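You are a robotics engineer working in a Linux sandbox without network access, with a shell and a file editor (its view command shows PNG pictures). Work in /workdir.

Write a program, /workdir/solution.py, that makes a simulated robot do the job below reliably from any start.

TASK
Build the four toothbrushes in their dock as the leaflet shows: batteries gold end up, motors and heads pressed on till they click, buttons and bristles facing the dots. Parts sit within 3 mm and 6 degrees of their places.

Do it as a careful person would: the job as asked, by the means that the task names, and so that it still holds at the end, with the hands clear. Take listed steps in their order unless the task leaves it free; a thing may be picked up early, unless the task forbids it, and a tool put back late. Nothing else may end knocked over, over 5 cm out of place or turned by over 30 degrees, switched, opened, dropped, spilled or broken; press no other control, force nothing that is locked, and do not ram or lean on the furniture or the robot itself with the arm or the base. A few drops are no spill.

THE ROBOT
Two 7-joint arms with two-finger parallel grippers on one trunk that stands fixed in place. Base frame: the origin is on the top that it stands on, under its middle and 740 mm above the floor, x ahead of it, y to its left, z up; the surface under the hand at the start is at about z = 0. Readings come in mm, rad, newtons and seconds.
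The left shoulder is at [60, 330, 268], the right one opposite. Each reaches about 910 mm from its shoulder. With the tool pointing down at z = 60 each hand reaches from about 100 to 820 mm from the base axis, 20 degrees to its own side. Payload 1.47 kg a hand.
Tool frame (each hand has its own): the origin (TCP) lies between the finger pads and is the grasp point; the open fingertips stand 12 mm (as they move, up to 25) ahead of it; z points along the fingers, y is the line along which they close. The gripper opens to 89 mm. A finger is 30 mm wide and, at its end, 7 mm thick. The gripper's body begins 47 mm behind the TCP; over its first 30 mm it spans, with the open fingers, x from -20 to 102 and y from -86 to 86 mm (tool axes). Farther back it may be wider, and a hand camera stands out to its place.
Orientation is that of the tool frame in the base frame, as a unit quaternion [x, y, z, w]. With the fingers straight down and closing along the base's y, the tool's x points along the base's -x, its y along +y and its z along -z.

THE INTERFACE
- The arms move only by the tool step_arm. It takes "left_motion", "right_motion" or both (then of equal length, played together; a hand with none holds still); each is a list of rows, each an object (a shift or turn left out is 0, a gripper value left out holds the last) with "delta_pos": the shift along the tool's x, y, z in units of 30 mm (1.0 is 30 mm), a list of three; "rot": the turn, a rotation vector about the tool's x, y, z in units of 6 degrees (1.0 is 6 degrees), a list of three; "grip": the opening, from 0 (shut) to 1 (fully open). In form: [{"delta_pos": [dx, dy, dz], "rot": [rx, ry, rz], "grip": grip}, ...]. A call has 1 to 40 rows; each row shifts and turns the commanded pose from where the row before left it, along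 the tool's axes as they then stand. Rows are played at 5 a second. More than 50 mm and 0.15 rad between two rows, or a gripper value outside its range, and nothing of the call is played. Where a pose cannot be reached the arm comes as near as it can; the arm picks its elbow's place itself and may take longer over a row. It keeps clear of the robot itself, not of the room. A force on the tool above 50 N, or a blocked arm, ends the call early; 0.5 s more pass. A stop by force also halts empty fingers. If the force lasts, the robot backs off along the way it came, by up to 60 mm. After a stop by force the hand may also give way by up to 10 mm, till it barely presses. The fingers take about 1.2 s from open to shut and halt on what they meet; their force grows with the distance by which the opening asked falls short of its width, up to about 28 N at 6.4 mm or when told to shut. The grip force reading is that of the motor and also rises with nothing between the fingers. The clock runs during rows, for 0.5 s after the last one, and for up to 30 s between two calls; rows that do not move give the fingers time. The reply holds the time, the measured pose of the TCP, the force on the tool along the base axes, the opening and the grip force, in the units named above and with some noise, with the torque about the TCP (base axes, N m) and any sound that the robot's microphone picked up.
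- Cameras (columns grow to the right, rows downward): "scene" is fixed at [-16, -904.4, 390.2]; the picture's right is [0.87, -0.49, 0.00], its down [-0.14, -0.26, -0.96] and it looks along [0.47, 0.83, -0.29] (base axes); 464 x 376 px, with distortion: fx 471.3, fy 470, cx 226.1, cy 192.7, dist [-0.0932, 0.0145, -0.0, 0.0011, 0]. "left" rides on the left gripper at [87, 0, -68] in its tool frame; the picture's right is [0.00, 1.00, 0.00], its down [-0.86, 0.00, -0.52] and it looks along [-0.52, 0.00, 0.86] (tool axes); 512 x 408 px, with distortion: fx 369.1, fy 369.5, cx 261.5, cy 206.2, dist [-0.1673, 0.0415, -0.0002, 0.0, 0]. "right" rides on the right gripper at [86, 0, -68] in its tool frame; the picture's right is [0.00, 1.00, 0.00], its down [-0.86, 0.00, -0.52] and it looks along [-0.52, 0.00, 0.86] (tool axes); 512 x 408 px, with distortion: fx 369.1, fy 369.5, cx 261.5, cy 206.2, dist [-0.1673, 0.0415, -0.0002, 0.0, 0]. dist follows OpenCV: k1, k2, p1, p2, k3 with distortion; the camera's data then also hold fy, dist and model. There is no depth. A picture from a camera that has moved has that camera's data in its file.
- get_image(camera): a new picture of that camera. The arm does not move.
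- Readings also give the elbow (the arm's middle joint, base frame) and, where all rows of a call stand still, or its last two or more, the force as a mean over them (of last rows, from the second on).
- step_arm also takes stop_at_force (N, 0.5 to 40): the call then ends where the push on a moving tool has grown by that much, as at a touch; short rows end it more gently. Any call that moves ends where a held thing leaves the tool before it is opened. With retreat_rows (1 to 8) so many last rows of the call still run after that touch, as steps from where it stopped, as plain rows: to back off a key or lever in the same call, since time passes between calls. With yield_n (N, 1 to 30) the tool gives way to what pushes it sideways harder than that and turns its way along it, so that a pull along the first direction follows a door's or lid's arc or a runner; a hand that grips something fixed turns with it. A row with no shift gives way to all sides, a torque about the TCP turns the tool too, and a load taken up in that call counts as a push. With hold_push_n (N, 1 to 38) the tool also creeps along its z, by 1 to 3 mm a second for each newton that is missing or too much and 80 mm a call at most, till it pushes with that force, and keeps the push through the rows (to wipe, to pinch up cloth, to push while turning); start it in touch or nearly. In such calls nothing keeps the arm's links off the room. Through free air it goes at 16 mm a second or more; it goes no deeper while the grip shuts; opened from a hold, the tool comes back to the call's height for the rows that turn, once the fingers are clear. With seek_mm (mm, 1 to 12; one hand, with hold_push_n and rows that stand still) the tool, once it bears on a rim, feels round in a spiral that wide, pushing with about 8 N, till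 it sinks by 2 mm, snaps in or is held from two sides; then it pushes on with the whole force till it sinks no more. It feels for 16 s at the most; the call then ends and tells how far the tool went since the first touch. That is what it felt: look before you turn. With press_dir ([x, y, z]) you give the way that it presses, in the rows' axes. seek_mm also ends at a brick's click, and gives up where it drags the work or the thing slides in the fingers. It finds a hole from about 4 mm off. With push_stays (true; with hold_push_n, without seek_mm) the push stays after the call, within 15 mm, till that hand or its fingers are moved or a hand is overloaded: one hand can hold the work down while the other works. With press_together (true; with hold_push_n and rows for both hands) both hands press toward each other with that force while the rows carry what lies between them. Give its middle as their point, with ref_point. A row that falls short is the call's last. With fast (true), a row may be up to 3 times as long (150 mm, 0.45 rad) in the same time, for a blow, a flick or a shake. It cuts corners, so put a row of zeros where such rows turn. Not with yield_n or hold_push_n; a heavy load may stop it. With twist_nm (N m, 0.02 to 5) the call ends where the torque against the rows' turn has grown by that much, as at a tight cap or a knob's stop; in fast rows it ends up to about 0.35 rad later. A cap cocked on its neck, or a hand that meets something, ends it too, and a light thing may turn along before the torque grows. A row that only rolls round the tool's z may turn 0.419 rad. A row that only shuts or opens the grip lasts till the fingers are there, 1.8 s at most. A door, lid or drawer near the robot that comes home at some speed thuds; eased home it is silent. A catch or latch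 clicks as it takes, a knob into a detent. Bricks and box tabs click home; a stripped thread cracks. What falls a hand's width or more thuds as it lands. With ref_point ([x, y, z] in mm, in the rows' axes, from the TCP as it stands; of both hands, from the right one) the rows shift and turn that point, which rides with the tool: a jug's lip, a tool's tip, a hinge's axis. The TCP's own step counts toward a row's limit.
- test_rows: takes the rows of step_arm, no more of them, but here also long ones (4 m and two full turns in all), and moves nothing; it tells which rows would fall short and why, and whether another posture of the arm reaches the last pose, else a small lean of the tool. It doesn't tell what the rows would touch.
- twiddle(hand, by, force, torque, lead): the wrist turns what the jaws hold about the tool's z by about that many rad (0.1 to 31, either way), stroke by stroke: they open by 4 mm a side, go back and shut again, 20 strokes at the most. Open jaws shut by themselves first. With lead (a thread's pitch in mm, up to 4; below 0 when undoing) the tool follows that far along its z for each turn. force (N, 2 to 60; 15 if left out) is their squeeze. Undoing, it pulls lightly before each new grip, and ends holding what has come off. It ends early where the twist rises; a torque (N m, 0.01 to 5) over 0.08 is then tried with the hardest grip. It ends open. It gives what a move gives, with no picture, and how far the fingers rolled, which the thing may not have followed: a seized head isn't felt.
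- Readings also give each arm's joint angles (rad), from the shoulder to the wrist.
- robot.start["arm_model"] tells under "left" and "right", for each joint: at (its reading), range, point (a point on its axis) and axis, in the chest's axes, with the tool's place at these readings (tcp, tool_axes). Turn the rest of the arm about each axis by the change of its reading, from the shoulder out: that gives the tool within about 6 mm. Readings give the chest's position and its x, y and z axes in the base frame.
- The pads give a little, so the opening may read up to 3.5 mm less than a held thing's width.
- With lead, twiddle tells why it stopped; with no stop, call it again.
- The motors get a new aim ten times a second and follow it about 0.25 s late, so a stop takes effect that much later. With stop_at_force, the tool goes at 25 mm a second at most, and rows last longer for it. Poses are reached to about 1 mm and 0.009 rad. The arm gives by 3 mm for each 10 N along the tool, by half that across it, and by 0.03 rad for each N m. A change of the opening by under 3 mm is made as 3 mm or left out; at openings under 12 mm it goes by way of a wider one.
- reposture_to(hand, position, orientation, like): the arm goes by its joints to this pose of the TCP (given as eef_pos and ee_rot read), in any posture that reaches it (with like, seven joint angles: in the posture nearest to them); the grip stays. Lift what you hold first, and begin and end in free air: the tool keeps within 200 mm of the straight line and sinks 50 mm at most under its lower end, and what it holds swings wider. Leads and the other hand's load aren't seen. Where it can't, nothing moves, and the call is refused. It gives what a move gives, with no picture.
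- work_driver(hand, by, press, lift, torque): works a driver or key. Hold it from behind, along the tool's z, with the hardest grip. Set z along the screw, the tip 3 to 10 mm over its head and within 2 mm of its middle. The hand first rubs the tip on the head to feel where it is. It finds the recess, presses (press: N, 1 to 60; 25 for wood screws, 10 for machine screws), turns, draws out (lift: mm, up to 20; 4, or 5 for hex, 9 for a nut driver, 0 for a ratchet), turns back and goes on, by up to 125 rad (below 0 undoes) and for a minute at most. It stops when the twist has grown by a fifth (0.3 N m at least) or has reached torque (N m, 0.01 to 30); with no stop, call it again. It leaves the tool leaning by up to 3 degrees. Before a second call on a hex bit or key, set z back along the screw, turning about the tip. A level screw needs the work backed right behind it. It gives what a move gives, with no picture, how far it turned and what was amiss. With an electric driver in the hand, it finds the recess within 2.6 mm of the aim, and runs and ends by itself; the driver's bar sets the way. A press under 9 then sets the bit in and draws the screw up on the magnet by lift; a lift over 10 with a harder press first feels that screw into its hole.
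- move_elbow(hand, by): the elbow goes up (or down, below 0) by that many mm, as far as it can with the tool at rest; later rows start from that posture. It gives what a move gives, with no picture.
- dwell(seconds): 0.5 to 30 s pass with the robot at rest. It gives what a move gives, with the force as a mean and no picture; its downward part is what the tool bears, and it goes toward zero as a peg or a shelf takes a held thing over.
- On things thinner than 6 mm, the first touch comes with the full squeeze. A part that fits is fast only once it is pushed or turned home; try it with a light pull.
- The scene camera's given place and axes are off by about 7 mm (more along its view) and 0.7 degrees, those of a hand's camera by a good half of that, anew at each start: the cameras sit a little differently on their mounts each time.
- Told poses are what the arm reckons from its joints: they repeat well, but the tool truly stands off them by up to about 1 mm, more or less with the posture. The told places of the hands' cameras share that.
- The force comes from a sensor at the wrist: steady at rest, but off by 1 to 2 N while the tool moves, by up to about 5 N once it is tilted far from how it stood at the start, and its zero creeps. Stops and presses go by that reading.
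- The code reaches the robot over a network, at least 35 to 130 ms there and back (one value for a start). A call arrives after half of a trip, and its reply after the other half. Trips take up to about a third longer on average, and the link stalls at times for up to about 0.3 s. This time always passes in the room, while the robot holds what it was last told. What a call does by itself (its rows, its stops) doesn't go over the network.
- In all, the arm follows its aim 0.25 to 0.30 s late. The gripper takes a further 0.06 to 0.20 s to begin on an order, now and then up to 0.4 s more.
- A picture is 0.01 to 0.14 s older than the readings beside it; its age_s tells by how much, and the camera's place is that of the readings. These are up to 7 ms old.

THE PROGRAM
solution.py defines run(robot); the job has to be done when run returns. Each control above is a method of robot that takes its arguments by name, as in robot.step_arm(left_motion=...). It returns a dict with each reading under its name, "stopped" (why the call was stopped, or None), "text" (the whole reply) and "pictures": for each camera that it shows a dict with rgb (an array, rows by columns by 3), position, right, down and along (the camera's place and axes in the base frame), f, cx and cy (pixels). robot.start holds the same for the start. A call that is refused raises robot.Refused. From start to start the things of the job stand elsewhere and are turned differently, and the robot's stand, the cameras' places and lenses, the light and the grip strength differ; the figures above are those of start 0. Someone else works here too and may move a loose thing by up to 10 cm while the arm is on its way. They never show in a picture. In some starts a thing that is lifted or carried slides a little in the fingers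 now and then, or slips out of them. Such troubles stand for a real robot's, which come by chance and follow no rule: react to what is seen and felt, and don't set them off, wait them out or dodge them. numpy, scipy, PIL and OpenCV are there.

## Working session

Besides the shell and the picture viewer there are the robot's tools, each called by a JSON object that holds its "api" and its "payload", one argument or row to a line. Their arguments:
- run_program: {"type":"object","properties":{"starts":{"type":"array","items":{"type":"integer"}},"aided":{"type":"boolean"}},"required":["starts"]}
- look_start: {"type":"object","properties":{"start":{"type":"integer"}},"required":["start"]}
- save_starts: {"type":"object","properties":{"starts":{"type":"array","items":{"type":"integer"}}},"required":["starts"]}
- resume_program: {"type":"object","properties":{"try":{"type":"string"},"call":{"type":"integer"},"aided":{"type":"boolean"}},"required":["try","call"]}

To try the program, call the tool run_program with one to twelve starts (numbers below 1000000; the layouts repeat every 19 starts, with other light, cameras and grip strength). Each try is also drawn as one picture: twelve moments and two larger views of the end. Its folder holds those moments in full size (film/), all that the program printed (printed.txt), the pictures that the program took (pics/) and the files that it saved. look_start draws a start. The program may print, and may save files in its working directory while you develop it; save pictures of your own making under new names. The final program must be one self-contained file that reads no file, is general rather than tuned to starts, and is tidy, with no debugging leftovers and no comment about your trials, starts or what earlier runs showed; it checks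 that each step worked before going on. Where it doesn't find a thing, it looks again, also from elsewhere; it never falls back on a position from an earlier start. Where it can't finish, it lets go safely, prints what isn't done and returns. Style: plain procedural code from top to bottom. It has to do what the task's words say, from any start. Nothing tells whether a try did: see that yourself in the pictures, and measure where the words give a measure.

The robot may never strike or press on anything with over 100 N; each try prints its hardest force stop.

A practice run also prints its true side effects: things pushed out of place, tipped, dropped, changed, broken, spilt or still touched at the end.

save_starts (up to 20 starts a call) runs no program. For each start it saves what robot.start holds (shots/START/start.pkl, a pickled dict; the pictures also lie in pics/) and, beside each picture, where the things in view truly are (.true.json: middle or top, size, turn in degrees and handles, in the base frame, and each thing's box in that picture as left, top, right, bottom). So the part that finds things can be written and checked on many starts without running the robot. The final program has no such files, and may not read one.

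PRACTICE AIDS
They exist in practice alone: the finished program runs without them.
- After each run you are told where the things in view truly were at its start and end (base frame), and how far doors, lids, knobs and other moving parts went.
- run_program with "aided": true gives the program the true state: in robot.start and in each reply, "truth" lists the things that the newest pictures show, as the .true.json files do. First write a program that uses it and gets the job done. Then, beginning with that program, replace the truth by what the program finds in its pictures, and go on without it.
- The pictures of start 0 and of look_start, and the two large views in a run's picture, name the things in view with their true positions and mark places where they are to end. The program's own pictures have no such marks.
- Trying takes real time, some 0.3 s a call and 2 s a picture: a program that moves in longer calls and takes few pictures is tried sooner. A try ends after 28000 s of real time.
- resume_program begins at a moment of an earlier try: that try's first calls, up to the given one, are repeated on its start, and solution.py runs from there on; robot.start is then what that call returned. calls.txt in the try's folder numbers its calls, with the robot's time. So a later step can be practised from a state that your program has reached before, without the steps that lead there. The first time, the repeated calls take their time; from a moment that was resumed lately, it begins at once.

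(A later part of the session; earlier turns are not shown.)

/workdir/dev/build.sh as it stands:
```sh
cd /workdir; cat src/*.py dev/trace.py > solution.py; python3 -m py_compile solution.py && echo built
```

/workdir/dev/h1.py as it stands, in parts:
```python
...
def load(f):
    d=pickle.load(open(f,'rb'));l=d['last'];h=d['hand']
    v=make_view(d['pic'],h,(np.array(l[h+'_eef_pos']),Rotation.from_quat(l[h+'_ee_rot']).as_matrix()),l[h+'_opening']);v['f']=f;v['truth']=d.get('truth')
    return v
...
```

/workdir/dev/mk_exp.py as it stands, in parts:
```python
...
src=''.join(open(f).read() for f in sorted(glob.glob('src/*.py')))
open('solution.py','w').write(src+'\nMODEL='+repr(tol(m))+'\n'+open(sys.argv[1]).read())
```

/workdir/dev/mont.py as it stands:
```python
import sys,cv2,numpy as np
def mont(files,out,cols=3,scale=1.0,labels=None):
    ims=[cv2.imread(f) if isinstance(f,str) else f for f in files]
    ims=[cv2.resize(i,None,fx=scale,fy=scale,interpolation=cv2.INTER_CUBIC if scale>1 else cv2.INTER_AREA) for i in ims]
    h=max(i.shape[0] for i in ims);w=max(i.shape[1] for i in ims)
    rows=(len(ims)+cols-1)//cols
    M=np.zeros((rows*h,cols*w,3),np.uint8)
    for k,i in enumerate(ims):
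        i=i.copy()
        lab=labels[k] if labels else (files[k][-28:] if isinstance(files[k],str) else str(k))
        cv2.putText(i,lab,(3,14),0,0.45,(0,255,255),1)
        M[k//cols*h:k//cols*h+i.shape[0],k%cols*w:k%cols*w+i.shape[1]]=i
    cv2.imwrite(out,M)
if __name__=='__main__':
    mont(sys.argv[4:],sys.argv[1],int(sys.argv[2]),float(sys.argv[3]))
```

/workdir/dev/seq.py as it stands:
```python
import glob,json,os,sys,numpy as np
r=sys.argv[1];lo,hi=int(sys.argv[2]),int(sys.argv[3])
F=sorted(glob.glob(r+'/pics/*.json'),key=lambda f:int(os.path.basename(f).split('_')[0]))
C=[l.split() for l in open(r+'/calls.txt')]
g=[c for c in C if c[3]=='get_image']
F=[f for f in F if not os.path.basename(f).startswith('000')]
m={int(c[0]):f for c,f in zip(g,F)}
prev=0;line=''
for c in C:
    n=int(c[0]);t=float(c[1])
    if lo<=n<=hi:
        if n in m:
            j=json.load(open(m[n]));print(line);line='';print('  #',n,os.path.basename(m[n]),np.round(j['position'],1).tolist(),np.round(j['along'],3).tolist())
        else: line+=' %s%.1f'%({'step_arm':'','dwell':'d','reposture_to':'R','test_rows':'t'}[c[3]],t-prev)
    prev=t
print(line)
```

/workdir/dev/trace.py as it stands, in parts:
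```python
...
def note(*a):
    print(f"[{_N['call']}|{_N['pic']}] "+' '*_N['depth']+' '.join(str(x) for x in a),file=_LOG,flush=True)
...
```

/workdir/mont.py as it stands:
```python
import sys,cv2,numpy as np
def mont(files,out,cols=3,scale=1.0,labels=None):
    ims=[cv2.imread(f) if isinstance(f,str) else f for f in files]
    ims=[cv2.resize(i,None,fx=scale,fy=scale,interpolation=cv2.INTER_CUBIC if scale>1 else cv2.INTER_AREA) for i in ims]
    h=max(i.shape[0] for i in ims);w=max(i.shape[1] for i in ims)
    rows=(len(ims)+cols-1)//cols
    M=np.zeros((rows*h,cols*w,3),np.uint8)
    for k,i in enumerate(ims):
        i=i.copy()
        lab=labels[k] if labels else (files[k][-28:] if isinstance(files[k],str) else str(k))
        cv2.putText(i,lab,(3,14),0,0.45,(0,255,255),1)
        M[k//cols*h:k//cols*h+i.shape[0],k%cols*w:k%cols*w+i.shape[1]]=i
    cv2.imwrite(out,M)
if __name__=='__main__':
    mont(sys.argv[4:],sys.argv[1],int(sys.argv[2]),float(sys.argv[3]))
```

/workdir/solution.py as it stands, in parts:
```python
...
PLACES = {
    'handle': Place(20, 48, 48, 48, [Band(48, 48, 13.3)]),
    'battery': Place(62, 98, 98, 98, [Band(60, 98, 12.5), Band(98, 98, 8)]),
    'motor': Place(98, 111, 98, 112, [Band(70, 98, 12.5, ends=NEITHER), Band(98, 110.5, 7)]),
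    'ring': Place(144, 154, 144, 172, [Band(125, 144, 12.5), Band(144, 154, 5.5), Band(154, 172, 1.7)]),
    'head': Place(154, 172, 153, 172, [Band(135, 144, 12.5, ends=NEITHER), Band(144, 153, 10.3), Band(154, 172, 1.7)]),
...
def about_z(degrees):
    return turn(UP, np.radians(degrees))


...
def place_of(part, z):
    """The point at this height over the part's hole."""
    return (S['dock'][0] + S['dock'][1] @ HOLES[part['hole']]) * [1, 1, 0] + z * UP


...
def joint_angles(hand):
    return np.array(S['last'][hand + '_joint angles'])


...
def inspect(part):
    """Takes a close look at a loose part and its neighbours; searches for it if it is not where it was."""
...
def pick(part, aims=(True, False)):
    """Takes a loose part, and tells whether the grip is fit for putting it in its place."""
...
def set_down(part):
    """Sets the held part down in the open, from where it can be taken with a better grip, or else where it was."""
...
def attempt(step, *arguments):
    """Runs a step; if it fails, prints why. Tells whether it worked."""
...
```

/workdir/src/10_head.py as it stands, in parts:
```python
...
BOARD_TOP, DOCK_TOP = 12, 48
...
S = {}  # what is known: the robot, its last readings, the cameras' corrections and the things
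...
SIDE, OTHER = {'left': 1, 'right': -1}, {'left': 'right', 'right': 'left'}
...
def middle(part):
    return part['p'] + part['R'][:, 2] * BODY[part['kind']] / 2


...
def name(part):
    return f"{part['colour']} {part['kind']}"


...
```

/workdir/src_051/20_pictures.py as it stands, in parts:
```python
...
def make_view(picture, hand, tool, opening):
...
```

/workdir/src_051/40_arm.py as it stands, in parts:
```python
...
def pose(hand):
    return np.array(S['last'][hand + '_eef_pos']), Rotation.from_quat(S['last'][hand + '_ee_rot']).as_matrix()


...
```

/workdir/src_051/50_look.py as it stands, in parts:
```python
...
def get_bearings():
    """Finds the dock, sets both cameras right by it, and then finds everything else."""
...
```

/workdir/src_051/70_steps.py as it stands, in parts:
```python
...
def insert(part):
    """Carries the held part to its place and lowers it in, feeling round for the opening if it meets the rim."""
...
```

View /workdir/v/a.png

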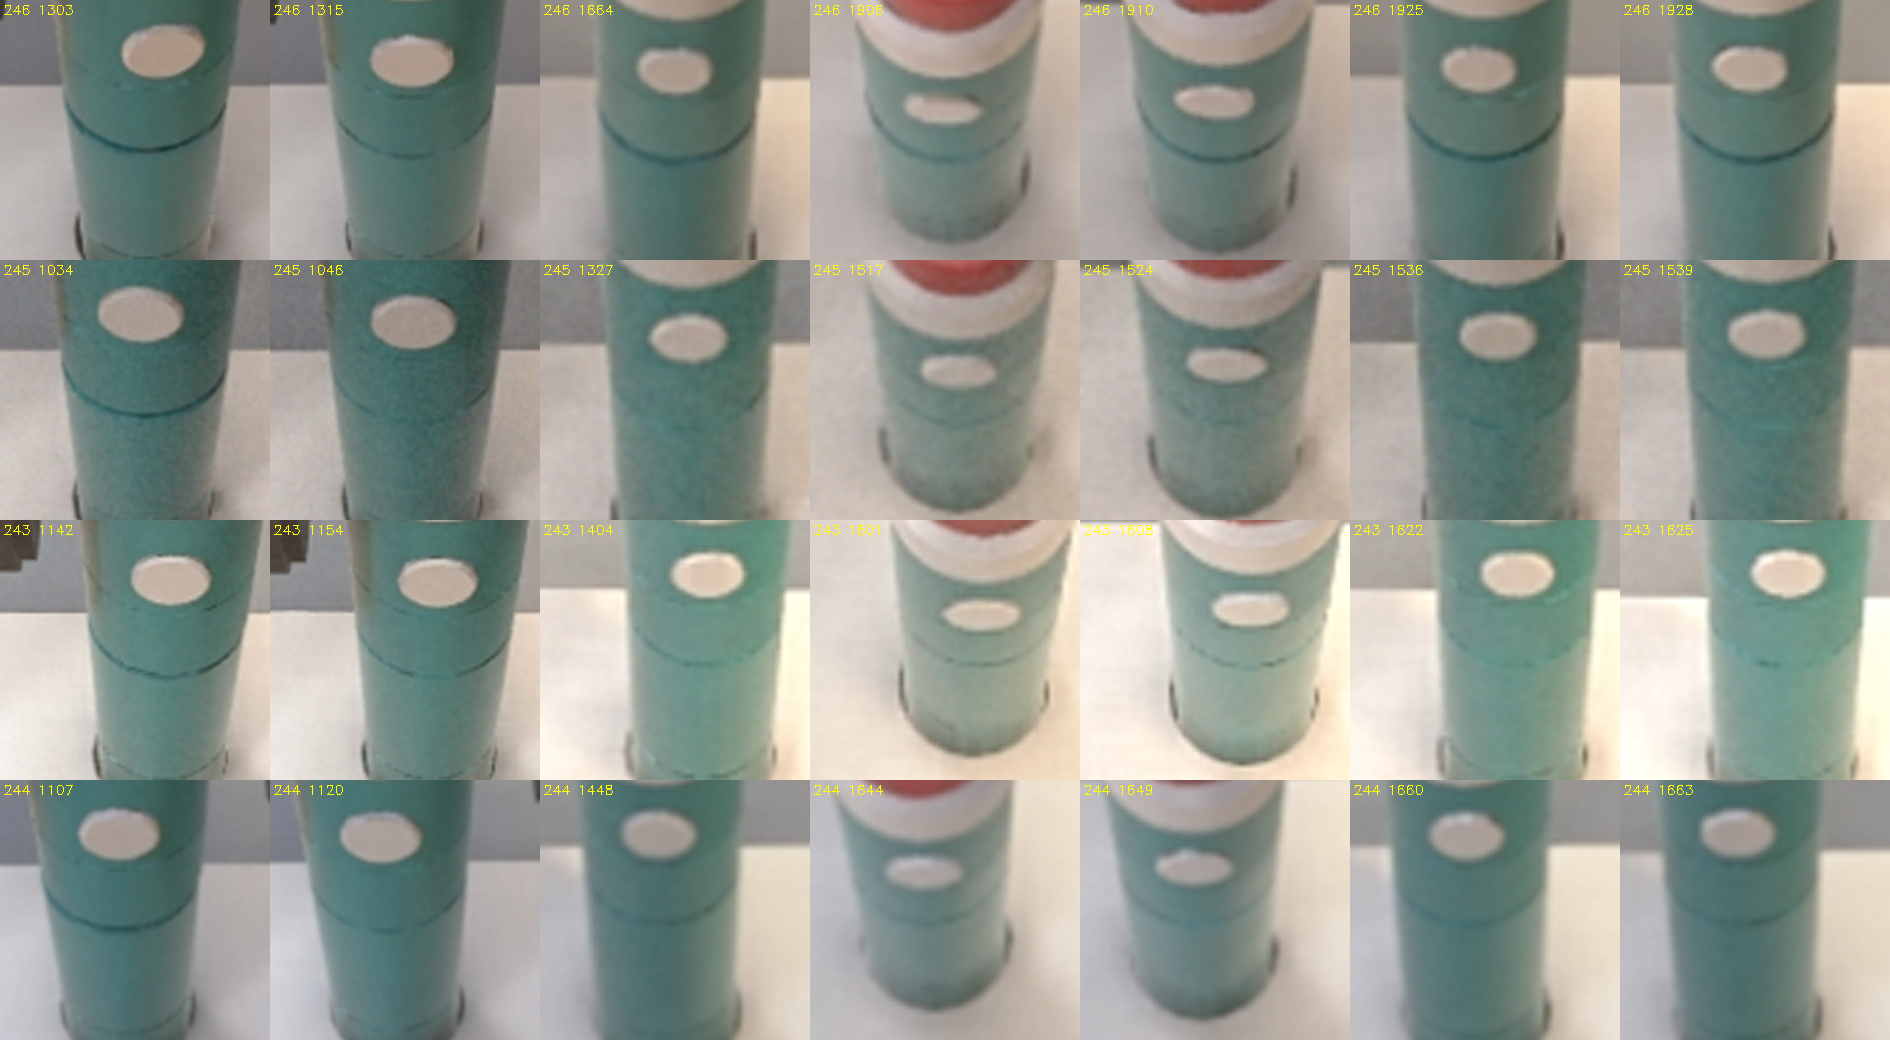

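```bash
cd /workdir && python3 dev/seq.py runs/051_start246 1252 1465 | cut -c1-170 ; python3 - <<'E'
import sys,json,cv2,numpy as np,glob,os
sys.path.insert(0,'/workdir/dev')
from mont import mont
ims=[];L=[]
r='/workdir/runs/051_start246';P=(280,-70)
F=sorted(glob.glob(r+'/pics/*.json'),key=lambda f:int(os.path.basename(f).split('_')[0]))
for f in F:
    n=int(os.path.basename(f).split('_')[0])
    if not 1310<n<1640:continue
    j=json.load(open(f));im=cv2.imread(f[:-5]+'.png')
    R=np.stack([j[k] for k in('right','down','along')],1);q=(np.array([P[0],P[1],105])-j['position'])@R
    if q[2]<20:continue
    x=q[:2]/q[2];x*=1+j['dist'][0]*(x@x)
    u=x*j['f']+[j['cx'],j['cy']];s=q[2]/j['f']
    if not(0<u[0]<512 and 0<u[1]<408) or np.abs(q[:2]/q[2]).max()>0.9:continue
    M=np.array([[-1/(4*s),0,u[0]+150/(4*s)],[0,-1/(4*s),u[1]+150/(4*s)]])
    c_=cv2.warpAffine(im,M,(300,300),flags=cv2.INTER_CUBIC|cv2.WARP_INVERSE_MAP)
    ims.append((255*(c_/255.)**0.7).astype(np.uint8));L.append(os.path.basename(f)[:6])
mont(ims,'/workdir/v/a.png',6,1,L)
E
```

```text
  # 1252 1315_right.json [195.2, -72.6, 220.7] [0.515, -0.002, -0.857]
 1.0 1.2 R3.4 R3.3 t0.1 5.1 1.6 d1.0
  # 1261 1324_right.json [165.8, -447.3, 182.7] [0.622, 0.213, -0.754]
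 0.9 R4.4 d1.1
  # 1265 1328_right.json [314.5, -299.6, 183.2] [-0.341, -0.593, -0.729]
 R2.6 d1.0
  # 1268 1331_right.json [314.1, -487.3, 183.9] [-0.338, 0.591, -0.733]
 3.9 R3.3 t0.0 2.3 t0.1 d1.0
  # 1275 1338_right.json [192.5, -391.0, 178.7] [0.285, -0.008, -0.958]
 1.9 2.3 1.4 1.6 1.3 R3.7 R3.5 t0.0 d1.0
  # 1285 1348_right.json [213.8, 108.2, 324.8] [0.279, -0.001, -0.96]
 1.8 0.7 0.8 0.8 0.8 d1.0
  # 1292 1355_right.json [216.3, 108.5, 301.2] [0.28, -0.002, -0.96]
 2.0 0.7 0.8 0.8 0.7 2.4 1.0 1.6 R1.6 1.5 d1.1
  # 1304 1368_right.json [141.5, 108.3, 312.8] [0.82, -0.003, -0.572]
 R2.8 t0.0 3.2 d1.1
  # 1309 1373_right.json [129.2, -106.6, 246.4] [-0.199, -0.657, -0.727]
 1.7 R2.3 t0.0 4.4 d1.1
  # 1315 1379_right.json [-2.3, -125.0, 247.2] [0.452, -0.474, -0.756]
 1.6 R3.9 t0.0 4.4 d1.1
  # 1321 1385_right.json [227.6, -196.2, 246.9] [-0.636, -0.136, -0.76]
 1.1 R2.3 t0.0 2.7 t0.0 1.1 d1.1
  # 1329 1393_right.json [135.4, -84.1, 126.8] [-0.263, -0.878, -0.4]
 2.3 1.0 R1.6 R2.5 R1.6 R23.4 R2.4 R1.7 t0.0 3.2 d1.0
  # 1341 1405_right.json [128.5, -106.7, 246.7] [-0.198, -0.655, -0.729]
 1.8 R2.3 t0.1 4.5 d1.0
  # 1347 1412_right.json [-3.5, -125.4, 245.8] [0.456, -0.471, -0.755]
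 1.6 R3.9 t0.1 4.3 d1.1
  # 1353 1418_right.json [227.5, -196.3, 247.0] [-0.636, -0.136, -0.759]
 1.1 R2.3 t0.0 2.7 t0.0 1.3 d1.0
  # 1361 1426_right.json [136.3, -83.5, 126.4] [-0.272, -0.875, -0.399]
 2.2 1.0 R1.7 R2.4 R1.8 R32.4 R1.8 R1.7 t0.0 3.9 d1.1
  # 1373 1438_right.json [129.8, -105.7, 246.7] [-0.201, -0.655, -0.729]
 1.7 R2.3 t0.0 4.5 d1.0
  # 1379 1444_right.json [-3.4, -124.8, 246.3] [0.452, -0.475, -0.755]
 1.7 R3.9 t0.0 4.4 d1.0
  # 1385 1450_right.json [228.2, -195.4, 246.6] [-0.638, -0.137, -0.758]
 1.1 R2.3 t0.0 2.6 t0.1 1.1 d1.0
  # 1393 1458_right.json [134.7, -84.1, 126.7] [-0.264, -0.876, -0.403]
 2.3 1.0 R1.8 R1.7 R1.7 24.6 R2.4 R2.3 R2.3 R2.2 t0.1 3.3 t0.0 5.8 t0.1 d1.0
  # 1410 1476_right.json [103.3, -181.3, 147.4] [-0.122, -0.468, -0.875]
 1.6 0.8 0.7 0.8 0.8 2.4 1.4 1.5 d1.1
  # 1420 1486_right.json [103.6, -179.3, 147.0] [-0.122, -0.469, -0.875]
 2.3 1.2 R1.5 R1.5 R1.5 t0.0 5.0 t0.0 3.4 1.5 R3.5 R3.4 R2.5 R1.6 d1.1
  # 1436 1502_left.json [264.6, 118.2, 411.0] [-0.041, 0.0, -0.999]
 R1.3 d1.0
  # 1439 1505_left.json [290.7, 114.8, 411.7] [0.47, 0.0, -0.882]
 R2.2 d1.1
  # 1442 1508_left.json [302.3, 268.4, 412.4] [0.473, 0.028, -0.881]
 R2.1 d1.0
  # 1445 1511_left.json [252.7, 284.7, 411.2] [-0.048, 0.036, -0.998]
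 R1.5 d1.1
  # 1448 1514_left.json [253.4, 468.0, 411.2] [-0.074, 0.097, -0.992]
 R2.9 R2.9 R2.9 d1.3
  # 1453 1520_left.json [295.5, 452.2, 411.7] [0.447, 0.089, -0.89]
 R6.7 R2.4 R2.3 2.8 d1.0
  # 1459 1526_right.json [240.2, -44.0, 410.3] [-0.04, -0.004, -0.999]
 R1.2 d1.0
  # 1462 1529_right.json [325.3, -39.7, 411.3] [0.472, 0.0, -0.882]
 R2.1 d1.1
  # 1465 1532_right.json [290.3, -222.3, 410.7] [0.476, -0.015, -0.879]
```

View /workdir/v/a.png

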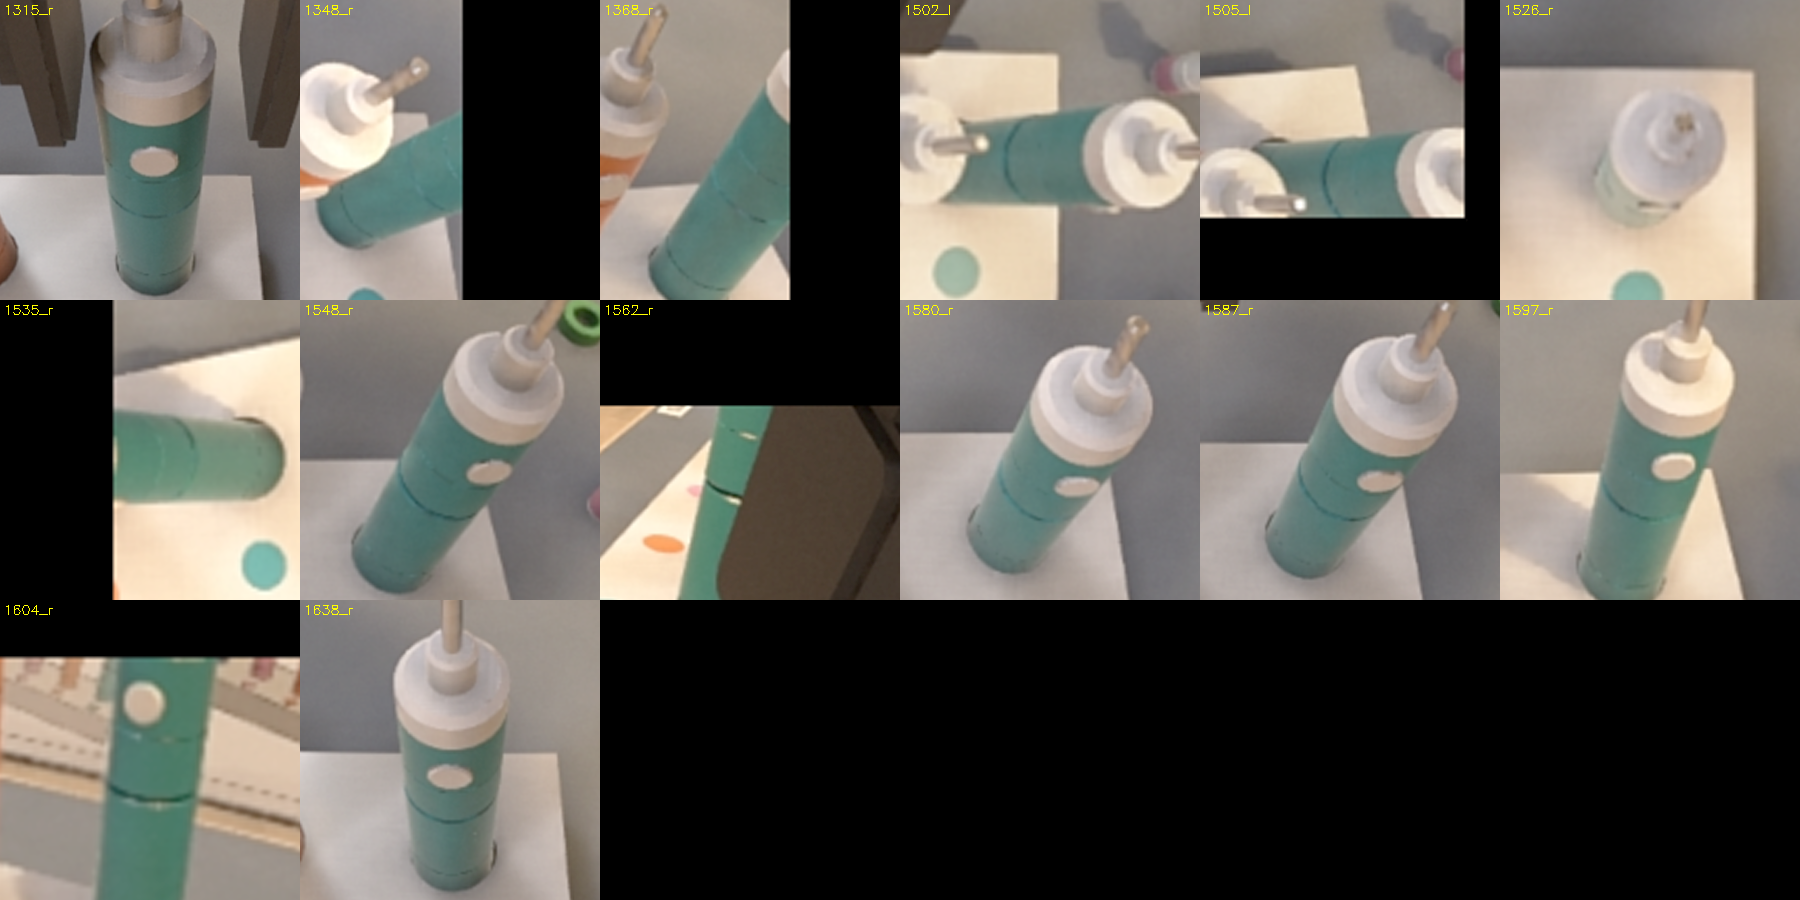

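```bash
cd /workdir && cat dev/corner.py | head -70; cat dev/h2.py; python3 dev/seq.py runs/051_start246 1300 1310; sed -n '1304p;1329p;1436p' runs/051_start246/calls.txt
```

```text
# ---- development: pushes parts against a post and gets them out again
_wrap('shift_out',True)
_spots=free_spots
def corner(part,hand,b):
    global free_spots,STEEPEST
    post=np.array([60.,330*SIDE[hand],0]);out=about_z(-b*SIDE[hand])[:,0]
    inspect(part)
    if np.linalg.norm(off_post(middle(part)))>150:
        STEEPEST=5 if tilt_of(part)>45 else 65
        pick(part,(False,));free_spots=lambda h,balls:[post+r*out for r in range(150,260,15)]
        try:set_down(part)
        finally:free_spots=_spots;STEEPEST=65
        inspect(part)
    if ground(middle(part))>0:raise Trouble('harness: not near the post')
    out=unit(off_post(middle(part)));r=np.linalg.norm(off_post(middle(part)))
    R=about_z(heading(out))@about_y(60)@DOWN
    body=surface(part['p'],part['R'],SHAPES[part['kind']]);far=((body-post)@out).max()
    op=9 if part['kind']=='ring' else 18
    def at(r):return post+r*out+2.5*UP-R@[-15,0,fingertip(op)]
    set_opening(hand,op)
    if not reach(hand,at(far+22),R,(40 if far>140 else 12)*UP+(0 if far>140 else 25)*out):raise Trouble('harness: no way to push')
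    move(hand,at(far+22),R,5,stop_at_force=4)
    move(hand,at(max(110,min(far,far-r+90))),R,5,stop_at_force=4)
    end=next((x for x in range(76,140,2) if in_reach(hand,at(x),R)),None)
    if end:move(hand,at(end),R,3,stop_at_force=3)
    move(hand,pose(hand)[0]+40*out+20*UP)
    part['p']=part['p']+post+80*out-middle(part)*[1,1,0];part['setbacks']=0
def fetch(part):
    if part['hemmed_in'] and part['setbacks']>2 and part['state']=='loose':make_room(part)
    inspect(part);note('AT r %.1f b %.0f'%(np.linalg.norm(off_post(middle(part))),heading(off_post(middle(part)))),'tilt %.0f axis %.0f'%(tilt_of(part),wrap(heading(part['R'][:,2])-heading(off_post(middle(part))))))
    pick(part);set_down(part)
_gb=get_bearings
def get_bearings():
    _gb()
    jobs=_JOBS[int(abs(S['robot'].start['left_eef_pos'][0])*10)%len(_JOBS)] if not isinstance(_JOBS,dict) else _JOBS[round(S['dock'][0][0],-1),round(S['dock'][0][1],-1)]
    for who,hand,b in jobs:
        part=next(q for q in S['parts'] if who in name(q)+str(q['hole'])) if who!='battery' else min((q for q in S['parts'] if q['kind']=='battery'),key=lambda q:abs(q['R'][2,2])+np.linalg.norm(off_post(middle(q)))/1000);S['at_work']=part
        if b and not attempt(corner,part,hand,b):
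            attempt(recover,part);continue
        part['setbacks']=0
        while part['setbacks']<8 and not attempt(fetch,part):
            part['setbacks']+=1;attempt(recover,part)
        note('RESULT',name(part),b,'setbacks',part['setbacks']);print('RESULT',name(part),b,'setbacks',part['setbacks'])
    for q in S['parts']:q['done']=True
exec(open('/workdir/dev/h1.py').read())
def get(run,n):
    """restores S as it was at picture n of a run and gives the view"""
    d=pickle.load(open(f'/workdir/runs/{run}/{n:03d}.pkl','rb'));S.update(d['S']);l=S['last']=d['last'];h=d['hand']
    for q in S['parts']:q.setdefault('regrips',[]);q.setdefault('hemmed_in',False)
    v=make_view(d['pic'],h,(np.array(l[h+'_eef_pos']),Rotation.from_quat(l[h+'_ee_rot']).as_matrix()),l[h+'_opening']);v['truth']=d.get('truth');v['n']=n;v['call']=d['call']
    return v
def heldpose(v):
    q=S['held'];f,t=q['grasp']['in_hand'];return {**q,'p':v['tool'][0]+v['tool'][1]@f,'R':v['tool'][1]@t}
def gam(im,g=0.7):return (255*(im/255.)**g).astype(np.uint8)
 1.6 R1.6 1.5 d1.1
  # 1304 1368_right.json [141.5, 108.3, 312.8] [0.82, -0.003, -0.572]
 R2.8 t0.0 3.2 d1.1
  # 1309 1373_right.json [129.2, -106.6, 246.4] [-0.199, -0.657, -0.727]
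 1.7
1304 1837.4 s get_image
1329 1873.3 s get_image
1436 2116.3 s get_image
```

```bash
cd /workdir && export OMP_NUM_THREADS=1 OPENBLAS_NUM_THREADS=1 && cat > dev/restate.py <<'E'
"""rebuilds S from the first pictures of a tidy run: restate.py RUN START"""
import sys,glob,json,os,pickle
exec(''.join(open(f).read() for f in sorted(glob.glob('/workdir/src/*.py'))))
r,s=sys.argv[1],sys.argv[2]
st=pickle.load(open(f'/workdir/shots/{s}/start.pkl','rb'))
S.update(last=st,model=st['arm_model'],chest=np.array(st['chest position']),mount={h:np.zeros(6) for h in SIDE},white={},parts=[],cloths=[],decoys=[],held=None,at_work={})
S.update(dock=(np.array([310.,0,DOCK_TOP]),np.eye(3)),board=(np.array([340.,0,BOARD_TOP]),np.eye(3)),leaflet=(np.array([490.,0,0]),np.eye(3)))
rel={}
for h in SIDE:
    pc=st['pictures'][h];p,R=pose(h);C=np.stack([pc[k] for k in('right','down','along')],1);rel[h]=((np.array(pc['position'])-p)@R,R.T@C)
def load(f):
    j=json.load(open(f));h='left' if 'left' in f else 'right';j['rgb']=cv2.imread(f[:-5]+'.png')[...,::-1].copy()
    C=np.stack([j[k] for k in('right','down','along')],1);R=Rotation.from_matrix(C@rel[h][1].T).as_matrix()
    return make_view(j,h,(np.array(j['position'])-R@rel[h][0],R),88.8)
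F=[f for f in sorted(glob.glob(r+'/pics/*.json'),key=lambda f:int(os.path.basename(f).split('_')[0])) if not os.path.basename(f).startswith('000')]
it=iter(F)
def look_from(hand,eye,target,yaw):
    f=next(it);v=load(f);print(os.path.basename(f),hand,np.round(eye),np.round(v['p']));return v
get_bearings()
pickle.dump({k:v for k,v in S.items() if k not in('last',)},open('/workdir/dev/state.pkl','wb'))
for q in S['parts']:print(name(q),q['state'],np.round(middle(q)))
E
python3 dev/restate.py runs/051_start246 246
```

```text
007_right.json right [270.   0. 468.] [271.  -1. 467.]
016_left.json left [148.  19. 273.] [149.  19. 273.]
019_left.json left [278.  79. 273.] [279.  78. 273.]
023_left.json left [278. 129. 273.] [278. 128. 272.]
031_left.json left [318.  19. 273.] [318.  18. 273.]
035_left.json left [278. -71. 273.] [248.  78. 377.]
038_left.json left [248.  79. 378.] [255.  86. 412.]
042_left.json left [255.  87. 412.] [278. 112. 410.]
045_left.json left [274. 115. 412.] [308. 290. 410.]
049_left.json left [303. 290. 412.] [274. 294. 408.]
052_left.json left [270. 295. 412.] [270. 435. 408.]
059_left.json left [266. 436. 412.] [287. 478. 410.]
067_right.json left [282. 477. 412.] [153.  18. 272.]
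070_right.json right [151.  19. 273.] [283. -42. 272.]
074_right.json right [281. -41. 273.] [282. -92. 272.]
082_right.json right [281. -91. 273.] [322.  18. 271.]
086_right.json right [321.  19. 273.] [252. -42. 376.]
089_right.json right [281. 109. 273.] [243. -65. 411.]
093_right.json right [251. -41. 378.] [284. -53. 412.]
096_right.json right [241. -65. 412.] [ 311. -248.  412.]
100_right.json right [282. -53. 412.] [ 280. -233.  410.]
103_right.json right [ 307. -247.  412.] [ 265. -429.  410.]
107_right.json right [ 275. -232.  412.] [ 316. -422.  412.]
114_left.json right [ 261. -427.  412.] [210. 298. 219.]
118_left.json right [ 312. -420.  412.] [350. 442. 218.]
blue handle loose [298. 353.  51.]
gold battery loose [127. 256.   7.]
blue motor loose [ 509. -221.   12.]
yellow ring loose [ 260. -391.   16.]
blue head loose [ 313. -295.   50.]
pink handle loose [378.  42.  51.]
gold battery loose [268. 395.  36.]
pink motor loose [ 459. -348.   24.]
green ring loose [  81. -258.    4.]
pink head loose [ 313. -172.   50.]
orange handle loose [389. 491.  13.]
gold battery loose [130. 206.   7.]
orange motor loose [ 462. -172.   24.]
purple ring loose [ 259. -223.   16.]
orange head loose [ 313. -358.   50.]
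teal handle loose [410. 249.  51.]
gold battery loose [249. 215.  36.]
teal motor loose [ 357. -404.   24.]
red ring loose [  43. -122.    4.]
teal head loose [ 313. -233.   50.]
```

```bash
cd /workdir && cat > dev/latch3.py <<'E'

import base64
_W={'z':None}
_call=call
def call(control,**k):
    before={h:joint_angles(h) for h in SIDE}
    r=_call(control,**k)
    if control!='dwell' and S.get('watch'):
        h=k.get('hand') or ('left' if 'left_motion' in k else 'right')
        g=S['robot'].r.get_image(camera='scene')
        T={t['name']:(t['centre'],t['yaw'],t['tilt']) for t in g.get('truth',[]) if 'centre' in t and 'teal brush' in t['name'] and 'head' not in t['name']}
        note('CALL',control,h,r[h+'_eef_pos'],np.round(joint_angles(h),3).tolist(),'F',r[h+'_force'],list(T.values()))
    return r
def _run(robot):
    S.update(pickle.loads(base64.b64decode(STATE)));S.update(robot=robot,last=robot.start,note=note)
    for q in S['parts']:
        if q['kind'] in('handle','battery','motor') or (q['kind']=='ring' and q['hole']==0):
            q.update(state='docked',done=True,clicked=True,hand='right',p=place_of(q,PLACES[q['kind']].seat),R=about_z(180))
    S['watch']=True
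    part=[q for q in S['parts'] if name(q)=='green ring'][0]
    for _ in range(3):
        S['at_work']=part
        if attempt(lambda:(inspect(part),pick(part),set_down(part))):break
        part['setbacks']+=1
        if part['state']=='lost':break
E
python3 - <<'E'
import glob,base64,pickle
src=''.join(open(f).read() for f in sorted(glob.glob('src/*.py')))
open('solution.py','w').write(src+open('dev/trace.py').read()+'\nSTATE='+repr(base64.b64encode(open('dev/state.pkl','rb').read()))+'\n'+open('dev/latch3.py').read())
E
python3 -m py_compile solution.py; ls -la solution.py
```

```text
-rw-r--r-- 1 agent agent 113201 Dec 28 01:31 solution.py
```

{"api": "resume_program", "payload": {
  "try": "051_start246",
  "call": 1303,
  "aided": true
}}

```text
start 246: the program ran to its end; ended at 2036 s after 151 calls; force stops 0; side effects: none; picture: runs/055_start246/film.png
truly, at the start (base frame, mm): blue brush handle middle [297.0, 353.0, 51.0], turned -24.0 degrees; toothbrush battery middle [247.0, 216.0, 37.0], turned -32.0 degrees; yellow name ring middle [259.0, -390.0, 17.0], turned -118.0 degrees; pink brush handle middle [377.0, 44.0, 51.0], turned -73.0 degrees; toothbrush battery middle [128.0, 207.0, 7.0], turned -89.0 degrees; green name ring middle [81.0, -256.0, 5.0], turned 146.0 degrees; orange brush handle middle [388.0, 492.0, 12.0], turned 176.0 degrees; toothbrush battery middle [126.0, 257.0, 7.0], turned 88.0 degrees; purple name ring middle [258.0, -222.0, 17.0], turned -94.0 degrees; teal brush handle middle [409.0, 250.0, 51.0], turned 104.0 degrees; toothbrush battery middle [267.0, 396.0, 37.0], turned -90.0 degrees; red name ring middle [42.0, -121.0, 5.0], turned -88.0 degrees; blue brush motor middle [495.0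, -213.0, 13.0], turned 15.0 degrees; blue brush head middle [310.0, -294.0, 50.0], turned -90.0 degrees; pink brush motor middle [456.0, -360.0, 24.0], turned 168.0 degrees; pink brush head middle [310.0, -170.0, 50.0], turned -90.0 degrees
truly, at the end (base frame, mm): blue brush handle middle [280.0, 110.0, 59.0], turned -26.0 degrees; yellow name ring middle [280.0, 110.0, 149.0], turned -119.0 degrees; pink brush handle middle [280.0, 50.0, 59.0], turned -74.0 degrees; green name ring middle [379.0, -120.0, 17.0], turned 83.0 degrees; orange brush handle middle [280.0, -10.0, 59.0], turned 95.0 degrees; purple name ring middle [258.0, -222.0, 17.0], turned -94.0 degrees; teal brush handle middle [280.0, -70.0, 59.0], turned 103.0 degrees; red name ring middle [42.0, -121.0, 5.0], turned -88.0 degrees; blue brush motor middle [280.0, 110.0, 135.0], turned -90.0 degrees; blue brush head middle [310.0, -294.0, 50.0], turned -90.0 degrees; pink brush motor middle [280.0, 50.0, 135.0], turned -90.0 degrees; pink brush head middle [310.0, -170.0, 50.0], turned -90.0 degrees; orange brush motor middle [280.0, -10.0, 135.0], turned -90.0 degrees; orange brush head middle [310.0, -356.0, 50.0], turned -90.0 degrees; teal brush motor middle [280.0, -70.0, 135.0], turned -89.0 degrees; teal brush head middle [310.0, -232.0, 50.0], turned -90.0 degrees
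Setback: there is no way to grip the green ring
```

```bash
cd /workdir && cp final_051.py solution.py; cut -c1-250 runs/055_start246/log.txt | sed 's/\.0,/,/g; s/\.0)/)/g; s/\.0\]/]/g' | awk 'NR<=45 || NR>70' | cut -c1-215
```

```text
[0|0] > inspect green ring
[1|0]  CALL reposture_to right [116.6, -138.4, 199.4] [1.255, -0.785, 0.024, 2.738, 0.016, 1.396, -0.019] F [-0.1, 0.5, 0.5] [([280, -70, 59], 103, 0), ([280, -70, 135], -89, 0)]
[3|0]  CALL step_arm right [97.9, -200.4, 198.9] [1.251, -1.11, 0.026, 2.873, 0.019, 1.588, -0.03] F [0, 0.4, 0.7] [([280, -70, 59], 103, 0), ([280, -70, 135], -89, 0)]
[6|1]  CALL step_arm right [116, -138.6, 274.7] [1.253, -0.801, 0.023, 2.531, 0.014, 1.621, -0.021] F [0.2, 0.3, 0.4] []
[7|1]  CALL reposture_to right [78.6, -131.2, 275.4] [1.442, -0.613, 0.021, 2.421, 0.014, 1.733, -1.414] F [0.3, 0.2, 0.5] []
[9|1]  CALL step_arm right [74.6, -174.8, 190.2] [1.436, -0.752, 0.028, 2.749, 0.019, 1.546, -1.419] F [0, 0.4, 0.7] [([280, -70, 135], -89, 0)]
[12|2]  CALL step_arm right [78.9, -131.5, 274.7] [1.424, -0.614, 0.033, 2.424, 0.017, 1.73, -1.421] F [-0.1, 0.2, 0.6] [([280, -70, 59], 103, 0)]
[13|2]  CALL reposture_to right [145.3, -148.4, 274.8] [1.051, -0.803, 0.026, 2.532, 0.049, 1.62, 0.131] F [-0.3, 0.5, 0.3] [([280, -70, 59], 103, 0), ([280, -70, 135], -89, 0)]
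[15|2]  CALL step_arm right [116.1, -211.2, 199.4] [1.044, -1.126, 0.028, 2.876, 0.045, 1.604, 0.108] F [-0.2, 0.4, 0.3] [([280, -70, 59], 103, 0), ([280, -70, 135], -89, 0)]
[18|3]  CALL step_arm right [146.1, -148.9, 199.8] [1.035, -0.777, 0.052, 2.731, 0.059, 1.401, 0.108] F [0, 0.5, 0.5] [([280, -70, 59], 103, 0)]
[19|3]  CALL reposture_to right [116.2, -137.9, 135.2] [1.251, -0.244, 0.033, 2.588, 0.007, 1.407, -0.01] F [-0.2, 0.3, 0.3] []
[21|3]  CALL step_arm right [102, -188.5, 134.6] [1.244, -0.44, 0.04, 2.754, 0.01, 1.438, -0.014] F [0.2, 0.2, 0.5] [([280, -70, 135], -89, 0)]
[23|3]  CALL step_arm right [101.8, -188, 122] [1.243, -0.405, 0.044, 2.77, 0.012, 1.389, -0.014] F [-0.2, 0.2, 0.6] [([280, -70, 135], -89, 0)]
[25|4]  refine green ring (view,view,view,view) -> None score 0.72 mid [  82.3 -257.2    4.5] tilt 0 head 0 T[-1.3  1.2  0.5] tilt 0 yaw 146.0
[26|4]  CALL step_arm right [101.1, -188.7, 170.5] [1.236, -0.518, 0.047, 2.697, 0.014, 1.573, -0.017] F [0.1, 0.4, 0.6] []
[27|4]  CALL step_arm right [117, -138, 169.3] [1.222, -0.304, 0.059, 2.534, 0.01, 1.527, -0.014] F [0.1, 0.5, 0.6] []
[28|4]  CALL reposture_to right [303.5, -165.6, 227.3] [0.55, -0.241, 0.04, 2.267, 0.007, 1.525, -0.794] F [0.1, 0.6, 0.2] [([280, -70, 59], 103, 0), ([280, -70, 135], -89, 0)]
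[29|4]  CALL reposture_to right [431.7, -364.5, 299.1] [-0.112, -0.18, 0.019, 2, 0.002, 1.531, -1.573] F [-0.1, 0.8, 0.3] [([280, -70, 59], 103, 0), ([280, -70, 135], -89, 0)]
[30|4]  CALL reposture_to right [370.7, -639, 380.4] [-0.714, -0.12, -0.063, 1.735, -0.007, 1.529, -2.346] F [0.1, 0.2, 0.6] [([280, -70, 59], 103, 0), ([280, -70, 135], -89, 0)]
[30|4]  TROUBLE pick there is no way to grip the green ring
[30|4] > inspect green ring
[31|4]  CALL reposture_to right [418.2, -365, 332.5] [-0.033, -0.34, -0.058, 2.07, -0.01, 1.485, -1.559] F [0, 0.7, 0.1] [([280, -70, 59], 103, 0), ([280, -70, 135], -89, 0)]
[32|4]  CALL reposture_to right [292.1, -174.4, 271.6] [0.602, -0.565, -0.014, 2.407, 0.002, 1.438, -0.782] F [0.3, 0.7, 0.7] [([280, -70, 59], 103, 0), ([280, -70, 135], -89, 0)]
[33|4]  CALL reposture_to right [118.4, -140, 198.9] [1.241, -0.791, 0.028, 2.742, 0.016, 1.398, -0.017] F [0.2, 0.6, 0.3] []
[35|4]  CALL step_arm right [100.1, -200.3, 199.7] [1.236, -1.108, 0.026, 2.869, 0.019, 1.588, -0.026] F [0, 0.2, 0.3] [([280, -70, 59], 103, 0), ([280, -70, 135], -89, 0)]
[38|5]  CALL step_arm right [118.2, -138.4, 275.3] [1.241, -0.799, 0.026, 2.527, 0.014, 1.621, -0.024] F [-0.1, 0.6, 0.5] []
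[39|5]  CALL reposture_to right [80.9, -132.1, 275.4] [1.431, -0.614, 0.019, 2.423, 0.012, 1.733, -1.417] F [0.2, 0.4, -0.1] []
[41|5]  CALL step_arm right [76.5, -173.6, 189.9] [1.422, -0.745, 0.026, 2.745, 0.021, 1.543, -1.417] F [0.1, 0.1, 0.4] [([280, -70, 135], -89, 0)]
[44|6]  CALL step_arm right [81, -131.7, 275.1] [1.412, -0.613, 0.033, 2.424, 0.021, 1.731, -1.415] F [0.2, 0.5, 0.5] [([280, -70, 59], 103, 0)]
[45|6]  CALL reposture_to right [154, -154.5, 275.1] [1.031, -0.613, 0.049, 2.423, 0.005, 1.733, 1.372] F [-0.1, 0.5, 0.4] [([280, -70, 59], 103, 0)]
[47|6]  CALL step_arm right [132.8, -191, 190.2] [1.04, -0.752, 0.047, 2.747, 0.019, 1.543, 1.375] F [0, 0.5, 0.6] [([280, -70, 59], 103, 0), ([280, -70, 135], -89, 0)]
[50|7]  CALL step_arm right [153, -152.4, 190] [1.026, -0.562, 0.061, 2.634, 0.021, 1.468, 1.377] F [0, 0.3, 0.1] []
[51|7]  CALL reposture_to right [119.2, -139.6, 134.6] [1.262, -0.246, 0.01, 2.592, 0, 1.405, -0.005] F [0.1, 0.5, 0.3] []
[53|7]  CALL step_arm right [102.3, -187.8, 135.2] [1.257, -0.442, 0.023, 2.754, 0.009, 1.438, -0.003] F [0.3, 0.5, 0.4] [([280, -70, 135], -89, 0)]
[55|7]  CALL step_arm right [103.5, -188.5, 122] [1.25, -0.405, 0.021, 2.772, 0.009, 1.388, -0.003] F [0, 0, 0.3] [([280, -70, 135], -89, 0)]
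[57|8]  refine green ring (view,view,view,view) -> None score 0.72 mid [  82.4 -257.1    4.4] tilt 0 head 0 T[-1.4  1.1  0.6] tilt 0 yaw 146.0
[58|8]  CALL step_arm right [103.9, -187.4, 169.4] [1.241, -0.504, 0.026, 2.691, 0.01, 1.566, -0.007] F [0.2, 0.2, 0.4] []
[59|8]  CALL step_arm right [119.2, -138.3, 169.6] [1.23, -0.305, 0.037, 2.534, 0.009, 1.527, -0.005] F [0.2, 0.3, 0.5] []
[60|8]  CALL reposture_to right [305, -168, 227.9] [0.569, -0.244, 0.012, 2.267, 0.005, 1.525, -0.787] F [-0.1, 0.7, 0.6] [([280, -70, 59], 103, 0), ([280, -70, 135], -89, 0)]
[61|8]  CALL reposture_to right [432.1, -367.7, 298.6] [-0.113, -0.18, 0.009, 2.002, 0.009, 1.527, -1.578] F [0, 0.5, 0.2] [([280, -70, 59], 103, 0), ([280, -70, 135], -89, 0)]
[62|8]  CALL reposture_to right [369.7, -640.5, 379.6] [-0.737, -0.119, -0.047, 1.735, -0.003, 1.529, -2.353] F [-0.3, 0.6, -0.2] [([280, -70, 59], 103, 0), ([280, -70, 135], -89, 0)]
[63|8]  CALL step_arm right [369.8, -639.6, 379.6] [-0.735, -0.12, -0.047, 1.737, -0.005, 1.527, -2.353] F [0.1, 0.3, 0.2] [([280, -70, 59], 103, 0), ([280, -70, 135], -89, 0)]
[64|8]  CALL reposture_to right [437.1, -431.6, 291.9] [-0.068, -0.033, -0.208, 1.861, 0.019, 1.625, -1.033] F [-0.1, 0.7, 0.4] [([280, -70, 59], 103, 0), ([280, -70, 135], -89, 0)]
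[65|8]  CALL reposture_to right [376.7, -246.1, 232.2] [0.84, 0.045, -0.6, 1.986, 0.03, 1.723, 0.304] F [-0.2, 1, 0.2] [([280, -70, 59], 103, 0), ([280, -70, 135], -89, 0)]
[66|8]  CALL reposture_to right [246.8, -147, 205.2] [1.716, 0.12, -0.965, 2.11, 0.044, 1.819, 1.644] F [-0.1, 0.5, 0.1] [([280, -70, 59], 103, 0), ([280, -70, 135], -89, 0)]
[93|10]   CALL step_arm right [388.3, -120.3, 91.4] [-0.098, 0.471, 0.571, 1.95, 0.051, 1.382, -2.669] F [-0.5, 1, -0.2] [([280, -70, 59], 103, 0), ([280, -70, 135], -89, 0)]
[93|10]  let_go green ring loose -> None [ 382.6 -120.2   15.6] tilt 21.9
[93|10] END real 145 cpu 45 sim 2036
```

```bash
cd /workdir && sed -n '1393,1436p' runs/051_start246/calls.txt | tr '\n' ';'; cat > solution.py <<'E'
import numpy as np
def run(robot):
    s=robot.start
    print(s['right_eef_pos'],s['right_ee_rot'],s['right_joint angles'],s['right_force'],s['right_opening'],s['stopped'],[l for l in s['text'].split('\n') if 'heard' in l])
    robot.get_image(camera='scene')
E
```

```text
1393 2022.5 s get_image;1394 2024.8 s step_arm;1395 2025.8 s step_arm;1396 2027.6 s reposture_to;1397 2029.3 s reposture_to;1398 2031.0 s reposture_to;1399 2055.6 s step_arm;1400 2058.0 s reposture_to;1401 2060.3 s reposture_to;1402 2062.6 s reposture_to;1403 2064.8 s reposture_to;1404 2064.9 s test_rows;1405 2068.2 s step_arm;1406 2068.2 s test_rows;1407 2074.0 s step_arm;1408 2074.1 s test_rows;1409 2075.1 s dwell;1410 2075.2 s get_image;1411 2076.8 s step_arm;1412 2077.6 s step_arm;1413 2078.3 s step_arm;1414 2079.1 s step_arm;1415 2079.9 s step_arm;1416 2082.3 s step_arm;1417 2083.7 s step_arm;1418 2085.2 s step_arm;1419 2086.3 s dwell;1420 2086.3 s get_image;1421 2088.6 s step_arm;1422 2089.8 s step_arm;1423 2091.3 s reposture_to;1424 2092.8 s reposture_to;1425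 2094.3 s reposture_to;1426 2094.3 s test_rows;1427 2099.3 s step_arm;1428 2099.3 s test_rows;1429 2102.7 s step_arm;1430 2104.2 s step_arm;1431 2107.7 s reposture_to;1432 2111.1 s reposture_to;1433 2113.6 s reposture_to;1434 2115.2 s reposture_to;1435 2116.3 s dwell;1436 2116.3 s get_image;
```

{"api": "resume_program", "payload": {
  "try": "051_start246",
  "call": 1399,
  "aided": true
}}

```text
start 246: the program ran to its end; ended at 2056 s after 1 calls; force stops 0; side effects: none; picture: runs/056_start246/film.png
truly, at the start (base frame, mm): blue brush handle middle [297.0, 353.0, 51.0], turned -24.0 degrees; toothbrush battery middle [247.0, 216.0, 37.0], turned -32.0 degrees; yellow name ring middle [259.0, -390.0, 17.0], turned -118.0 degrees; pink brush handle middle [377.0, 44.0, 51.0], turned -73.0 degrees; toothbrush battery middle [128.0, 207.0, 7.0], turned -89.0 degrees; green name ring middle [81.0, -256.0, 5.0], turned 146.0 degrees; orange brush handle middle [388.0, 492.0, 12.0], turned 176.0 degrees; toothbrush battery middle [126.0, 257.0, 7.0], turned 88.0 degrees; purple name ring middle [258.0, -222.0, 17.0], turned -94.0 degrees; teal brush handle middle [409.0, 250.0, 51.0], turned 104.0 degrees; toothbrush battery middle [267.0, 396.0, 37.0], turned -90.0 degrees; red name ring middle [42.0, -121.0, 5.0], turned -88.0 degrees; blue brush motor middle [495.0, -213.0, 13.0], turned 15.0 degrees; blue brush head middle [310.0, -294.0, 50.0], turned -90.0 degrees; pink brush motor middle [456.0, -360.0, 24.0], turned 168.0 degrees; pink brush head middle [310.0, -170.0, 50.0], turned -90.0 degrees
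truly, at the end (base frame, mm): blue brush handle middle [280.0, 110.0, 59.0], turned -26.0 degrees; yellow name ring middle [280.0, 110.0, 149.0], turned -119.0 degrees; pink brush handle middle [280.0, 50.0, 59.0], turned -74.0 degrees; green name ring middle [81.0, -256.0, 5.0], turned 146.0 degrees; orange brush handle middle [280.0, -10.0, 59.0], turned 95.0 degrees; purple name ring middle [258.0, -222.0, 17.0], turned -94.0 degrees; teal brush handle middle [280.0, -70.0, 59.0], turned 103.0 degrees; red name ring middle [42.0, -121.0, 5.0], turned -88.0 degrees; blue brush motor middle [280.0, 110.0, 135.0], turned -90.0 degrees; blue brush head middle [310.0, -294.0, 50.0], turned -90.0 degrees; pink brush motor middle [280.0, 50.0, 135.0], turned -90.0 degrees; pink brush head middle [310.0, -170.0, 50.0], turned -90.0 degrees; orange brush motor middle [280.0, -10.0, 135.0], turned -90.0 degrees; orange brush head middle [310.0, -356.0, 50.0], turned -90.0 degrees; teal brush motor middle [280.0, -70.0, 135.0], turned -89.0 degrees; teal brush head middle [310.0, -232.0, 50.0], turned -90.0 degrees
[369.6, -640.1, 380.1] [0.707, 0.708, 0.001, 0.001] [-0.738, -0.122, -0.045, 1.74, -0.003, 1.524, -2.354] [0.1, 0.4, 0.3] 36.4 None []
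```

{"api": "resume_program", "payload": {
  "try": "051_start246",
  "call": 1403,
  "aided": true
}}

```text
start 246: the program ran to its end; ended at 2065 s after 1 calls; force stops 0; side effects: none; picture: runs/057_start246/film.png
truly, at the start (base frame, mm): blue brush handle middle [297.0, 353.0, 51.0], turned -24.0 degrees; toothbrush battery middle [247.0, 216.0, 37.0], turned -32.0 degrees; yellow name ring middle [259.0, -390.0, 17.0], turned -118.0 degrees; pink brush handle middle [377.0, 44.0, 51.0], turned -73.0 degrees; toothbrush battery middle [128.0, 207.0, 7.0], turned -89.0 degrees; green name ring middle [81.0, -256.0, 5.0], turned 146.0 degrees; orange brush handle middle [388.0, 492.0, 12.0], turned 176.0 degrees; toothbrush battery middle [126.0, 257.0, 7.0], turned 88.0 degrees; purple name ring middle [258.0, -222.0, 17.0], turned -94.0 degrees; teal brush handle middle [409.0, 250.0, 51.0], turned 104.0 degrees; toothbrush battery middle [267.0, 396.0, 37.0], turned -90.0 degrees; red name ring middle [42.0, -121.0, 5.0], turned -88.0 degrees; blue brush motor middle [495.0, -213.0, 13.0], turned 15.0 degrees; blue brush head middle [310.0, -294.0, 50.0], turned -90.0 degrees; pink brush motor middle [456.0, -360.0, 24.0], turned 168.0 degrees; pink brush head middle [310.0, -170.0, 50.0], turned -90.0 degrees
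truly, at the end (base frame, mm): green name ring middle [81.0, -256.0, 5.0], turned 146.0 degrees; purple name ring middle [258.0, -222.0, 17.0], turned -94.0 degrees; red name ring middle [42.0, -121.0, 5.0], turned -88.0 degrees; blue brush head middle [310.0, -294.0, 50.0], turned -90.0 degrees; pink brush head middle [310.0, -170.0, 50.0], turned -90.0 degrees; orange brush head middle [310.0, -356.0, 50.0], turned -90.0 degrees; teal brush head middle [310.0, -232.0, 50.0], turned -90.0 degrees; toothbrush parts board middle [312.0, 20.0, 12.0], turned -90.0 degrees
[114.9, -137.7, 205.2] [-0.527, 0.687, -0.303, -0.398] [2.635, 0.201, -1.374, 2.236, 0.068, 1.915, 2.972] [-0.2, 0.3, 0.6] 36.4 None []
```

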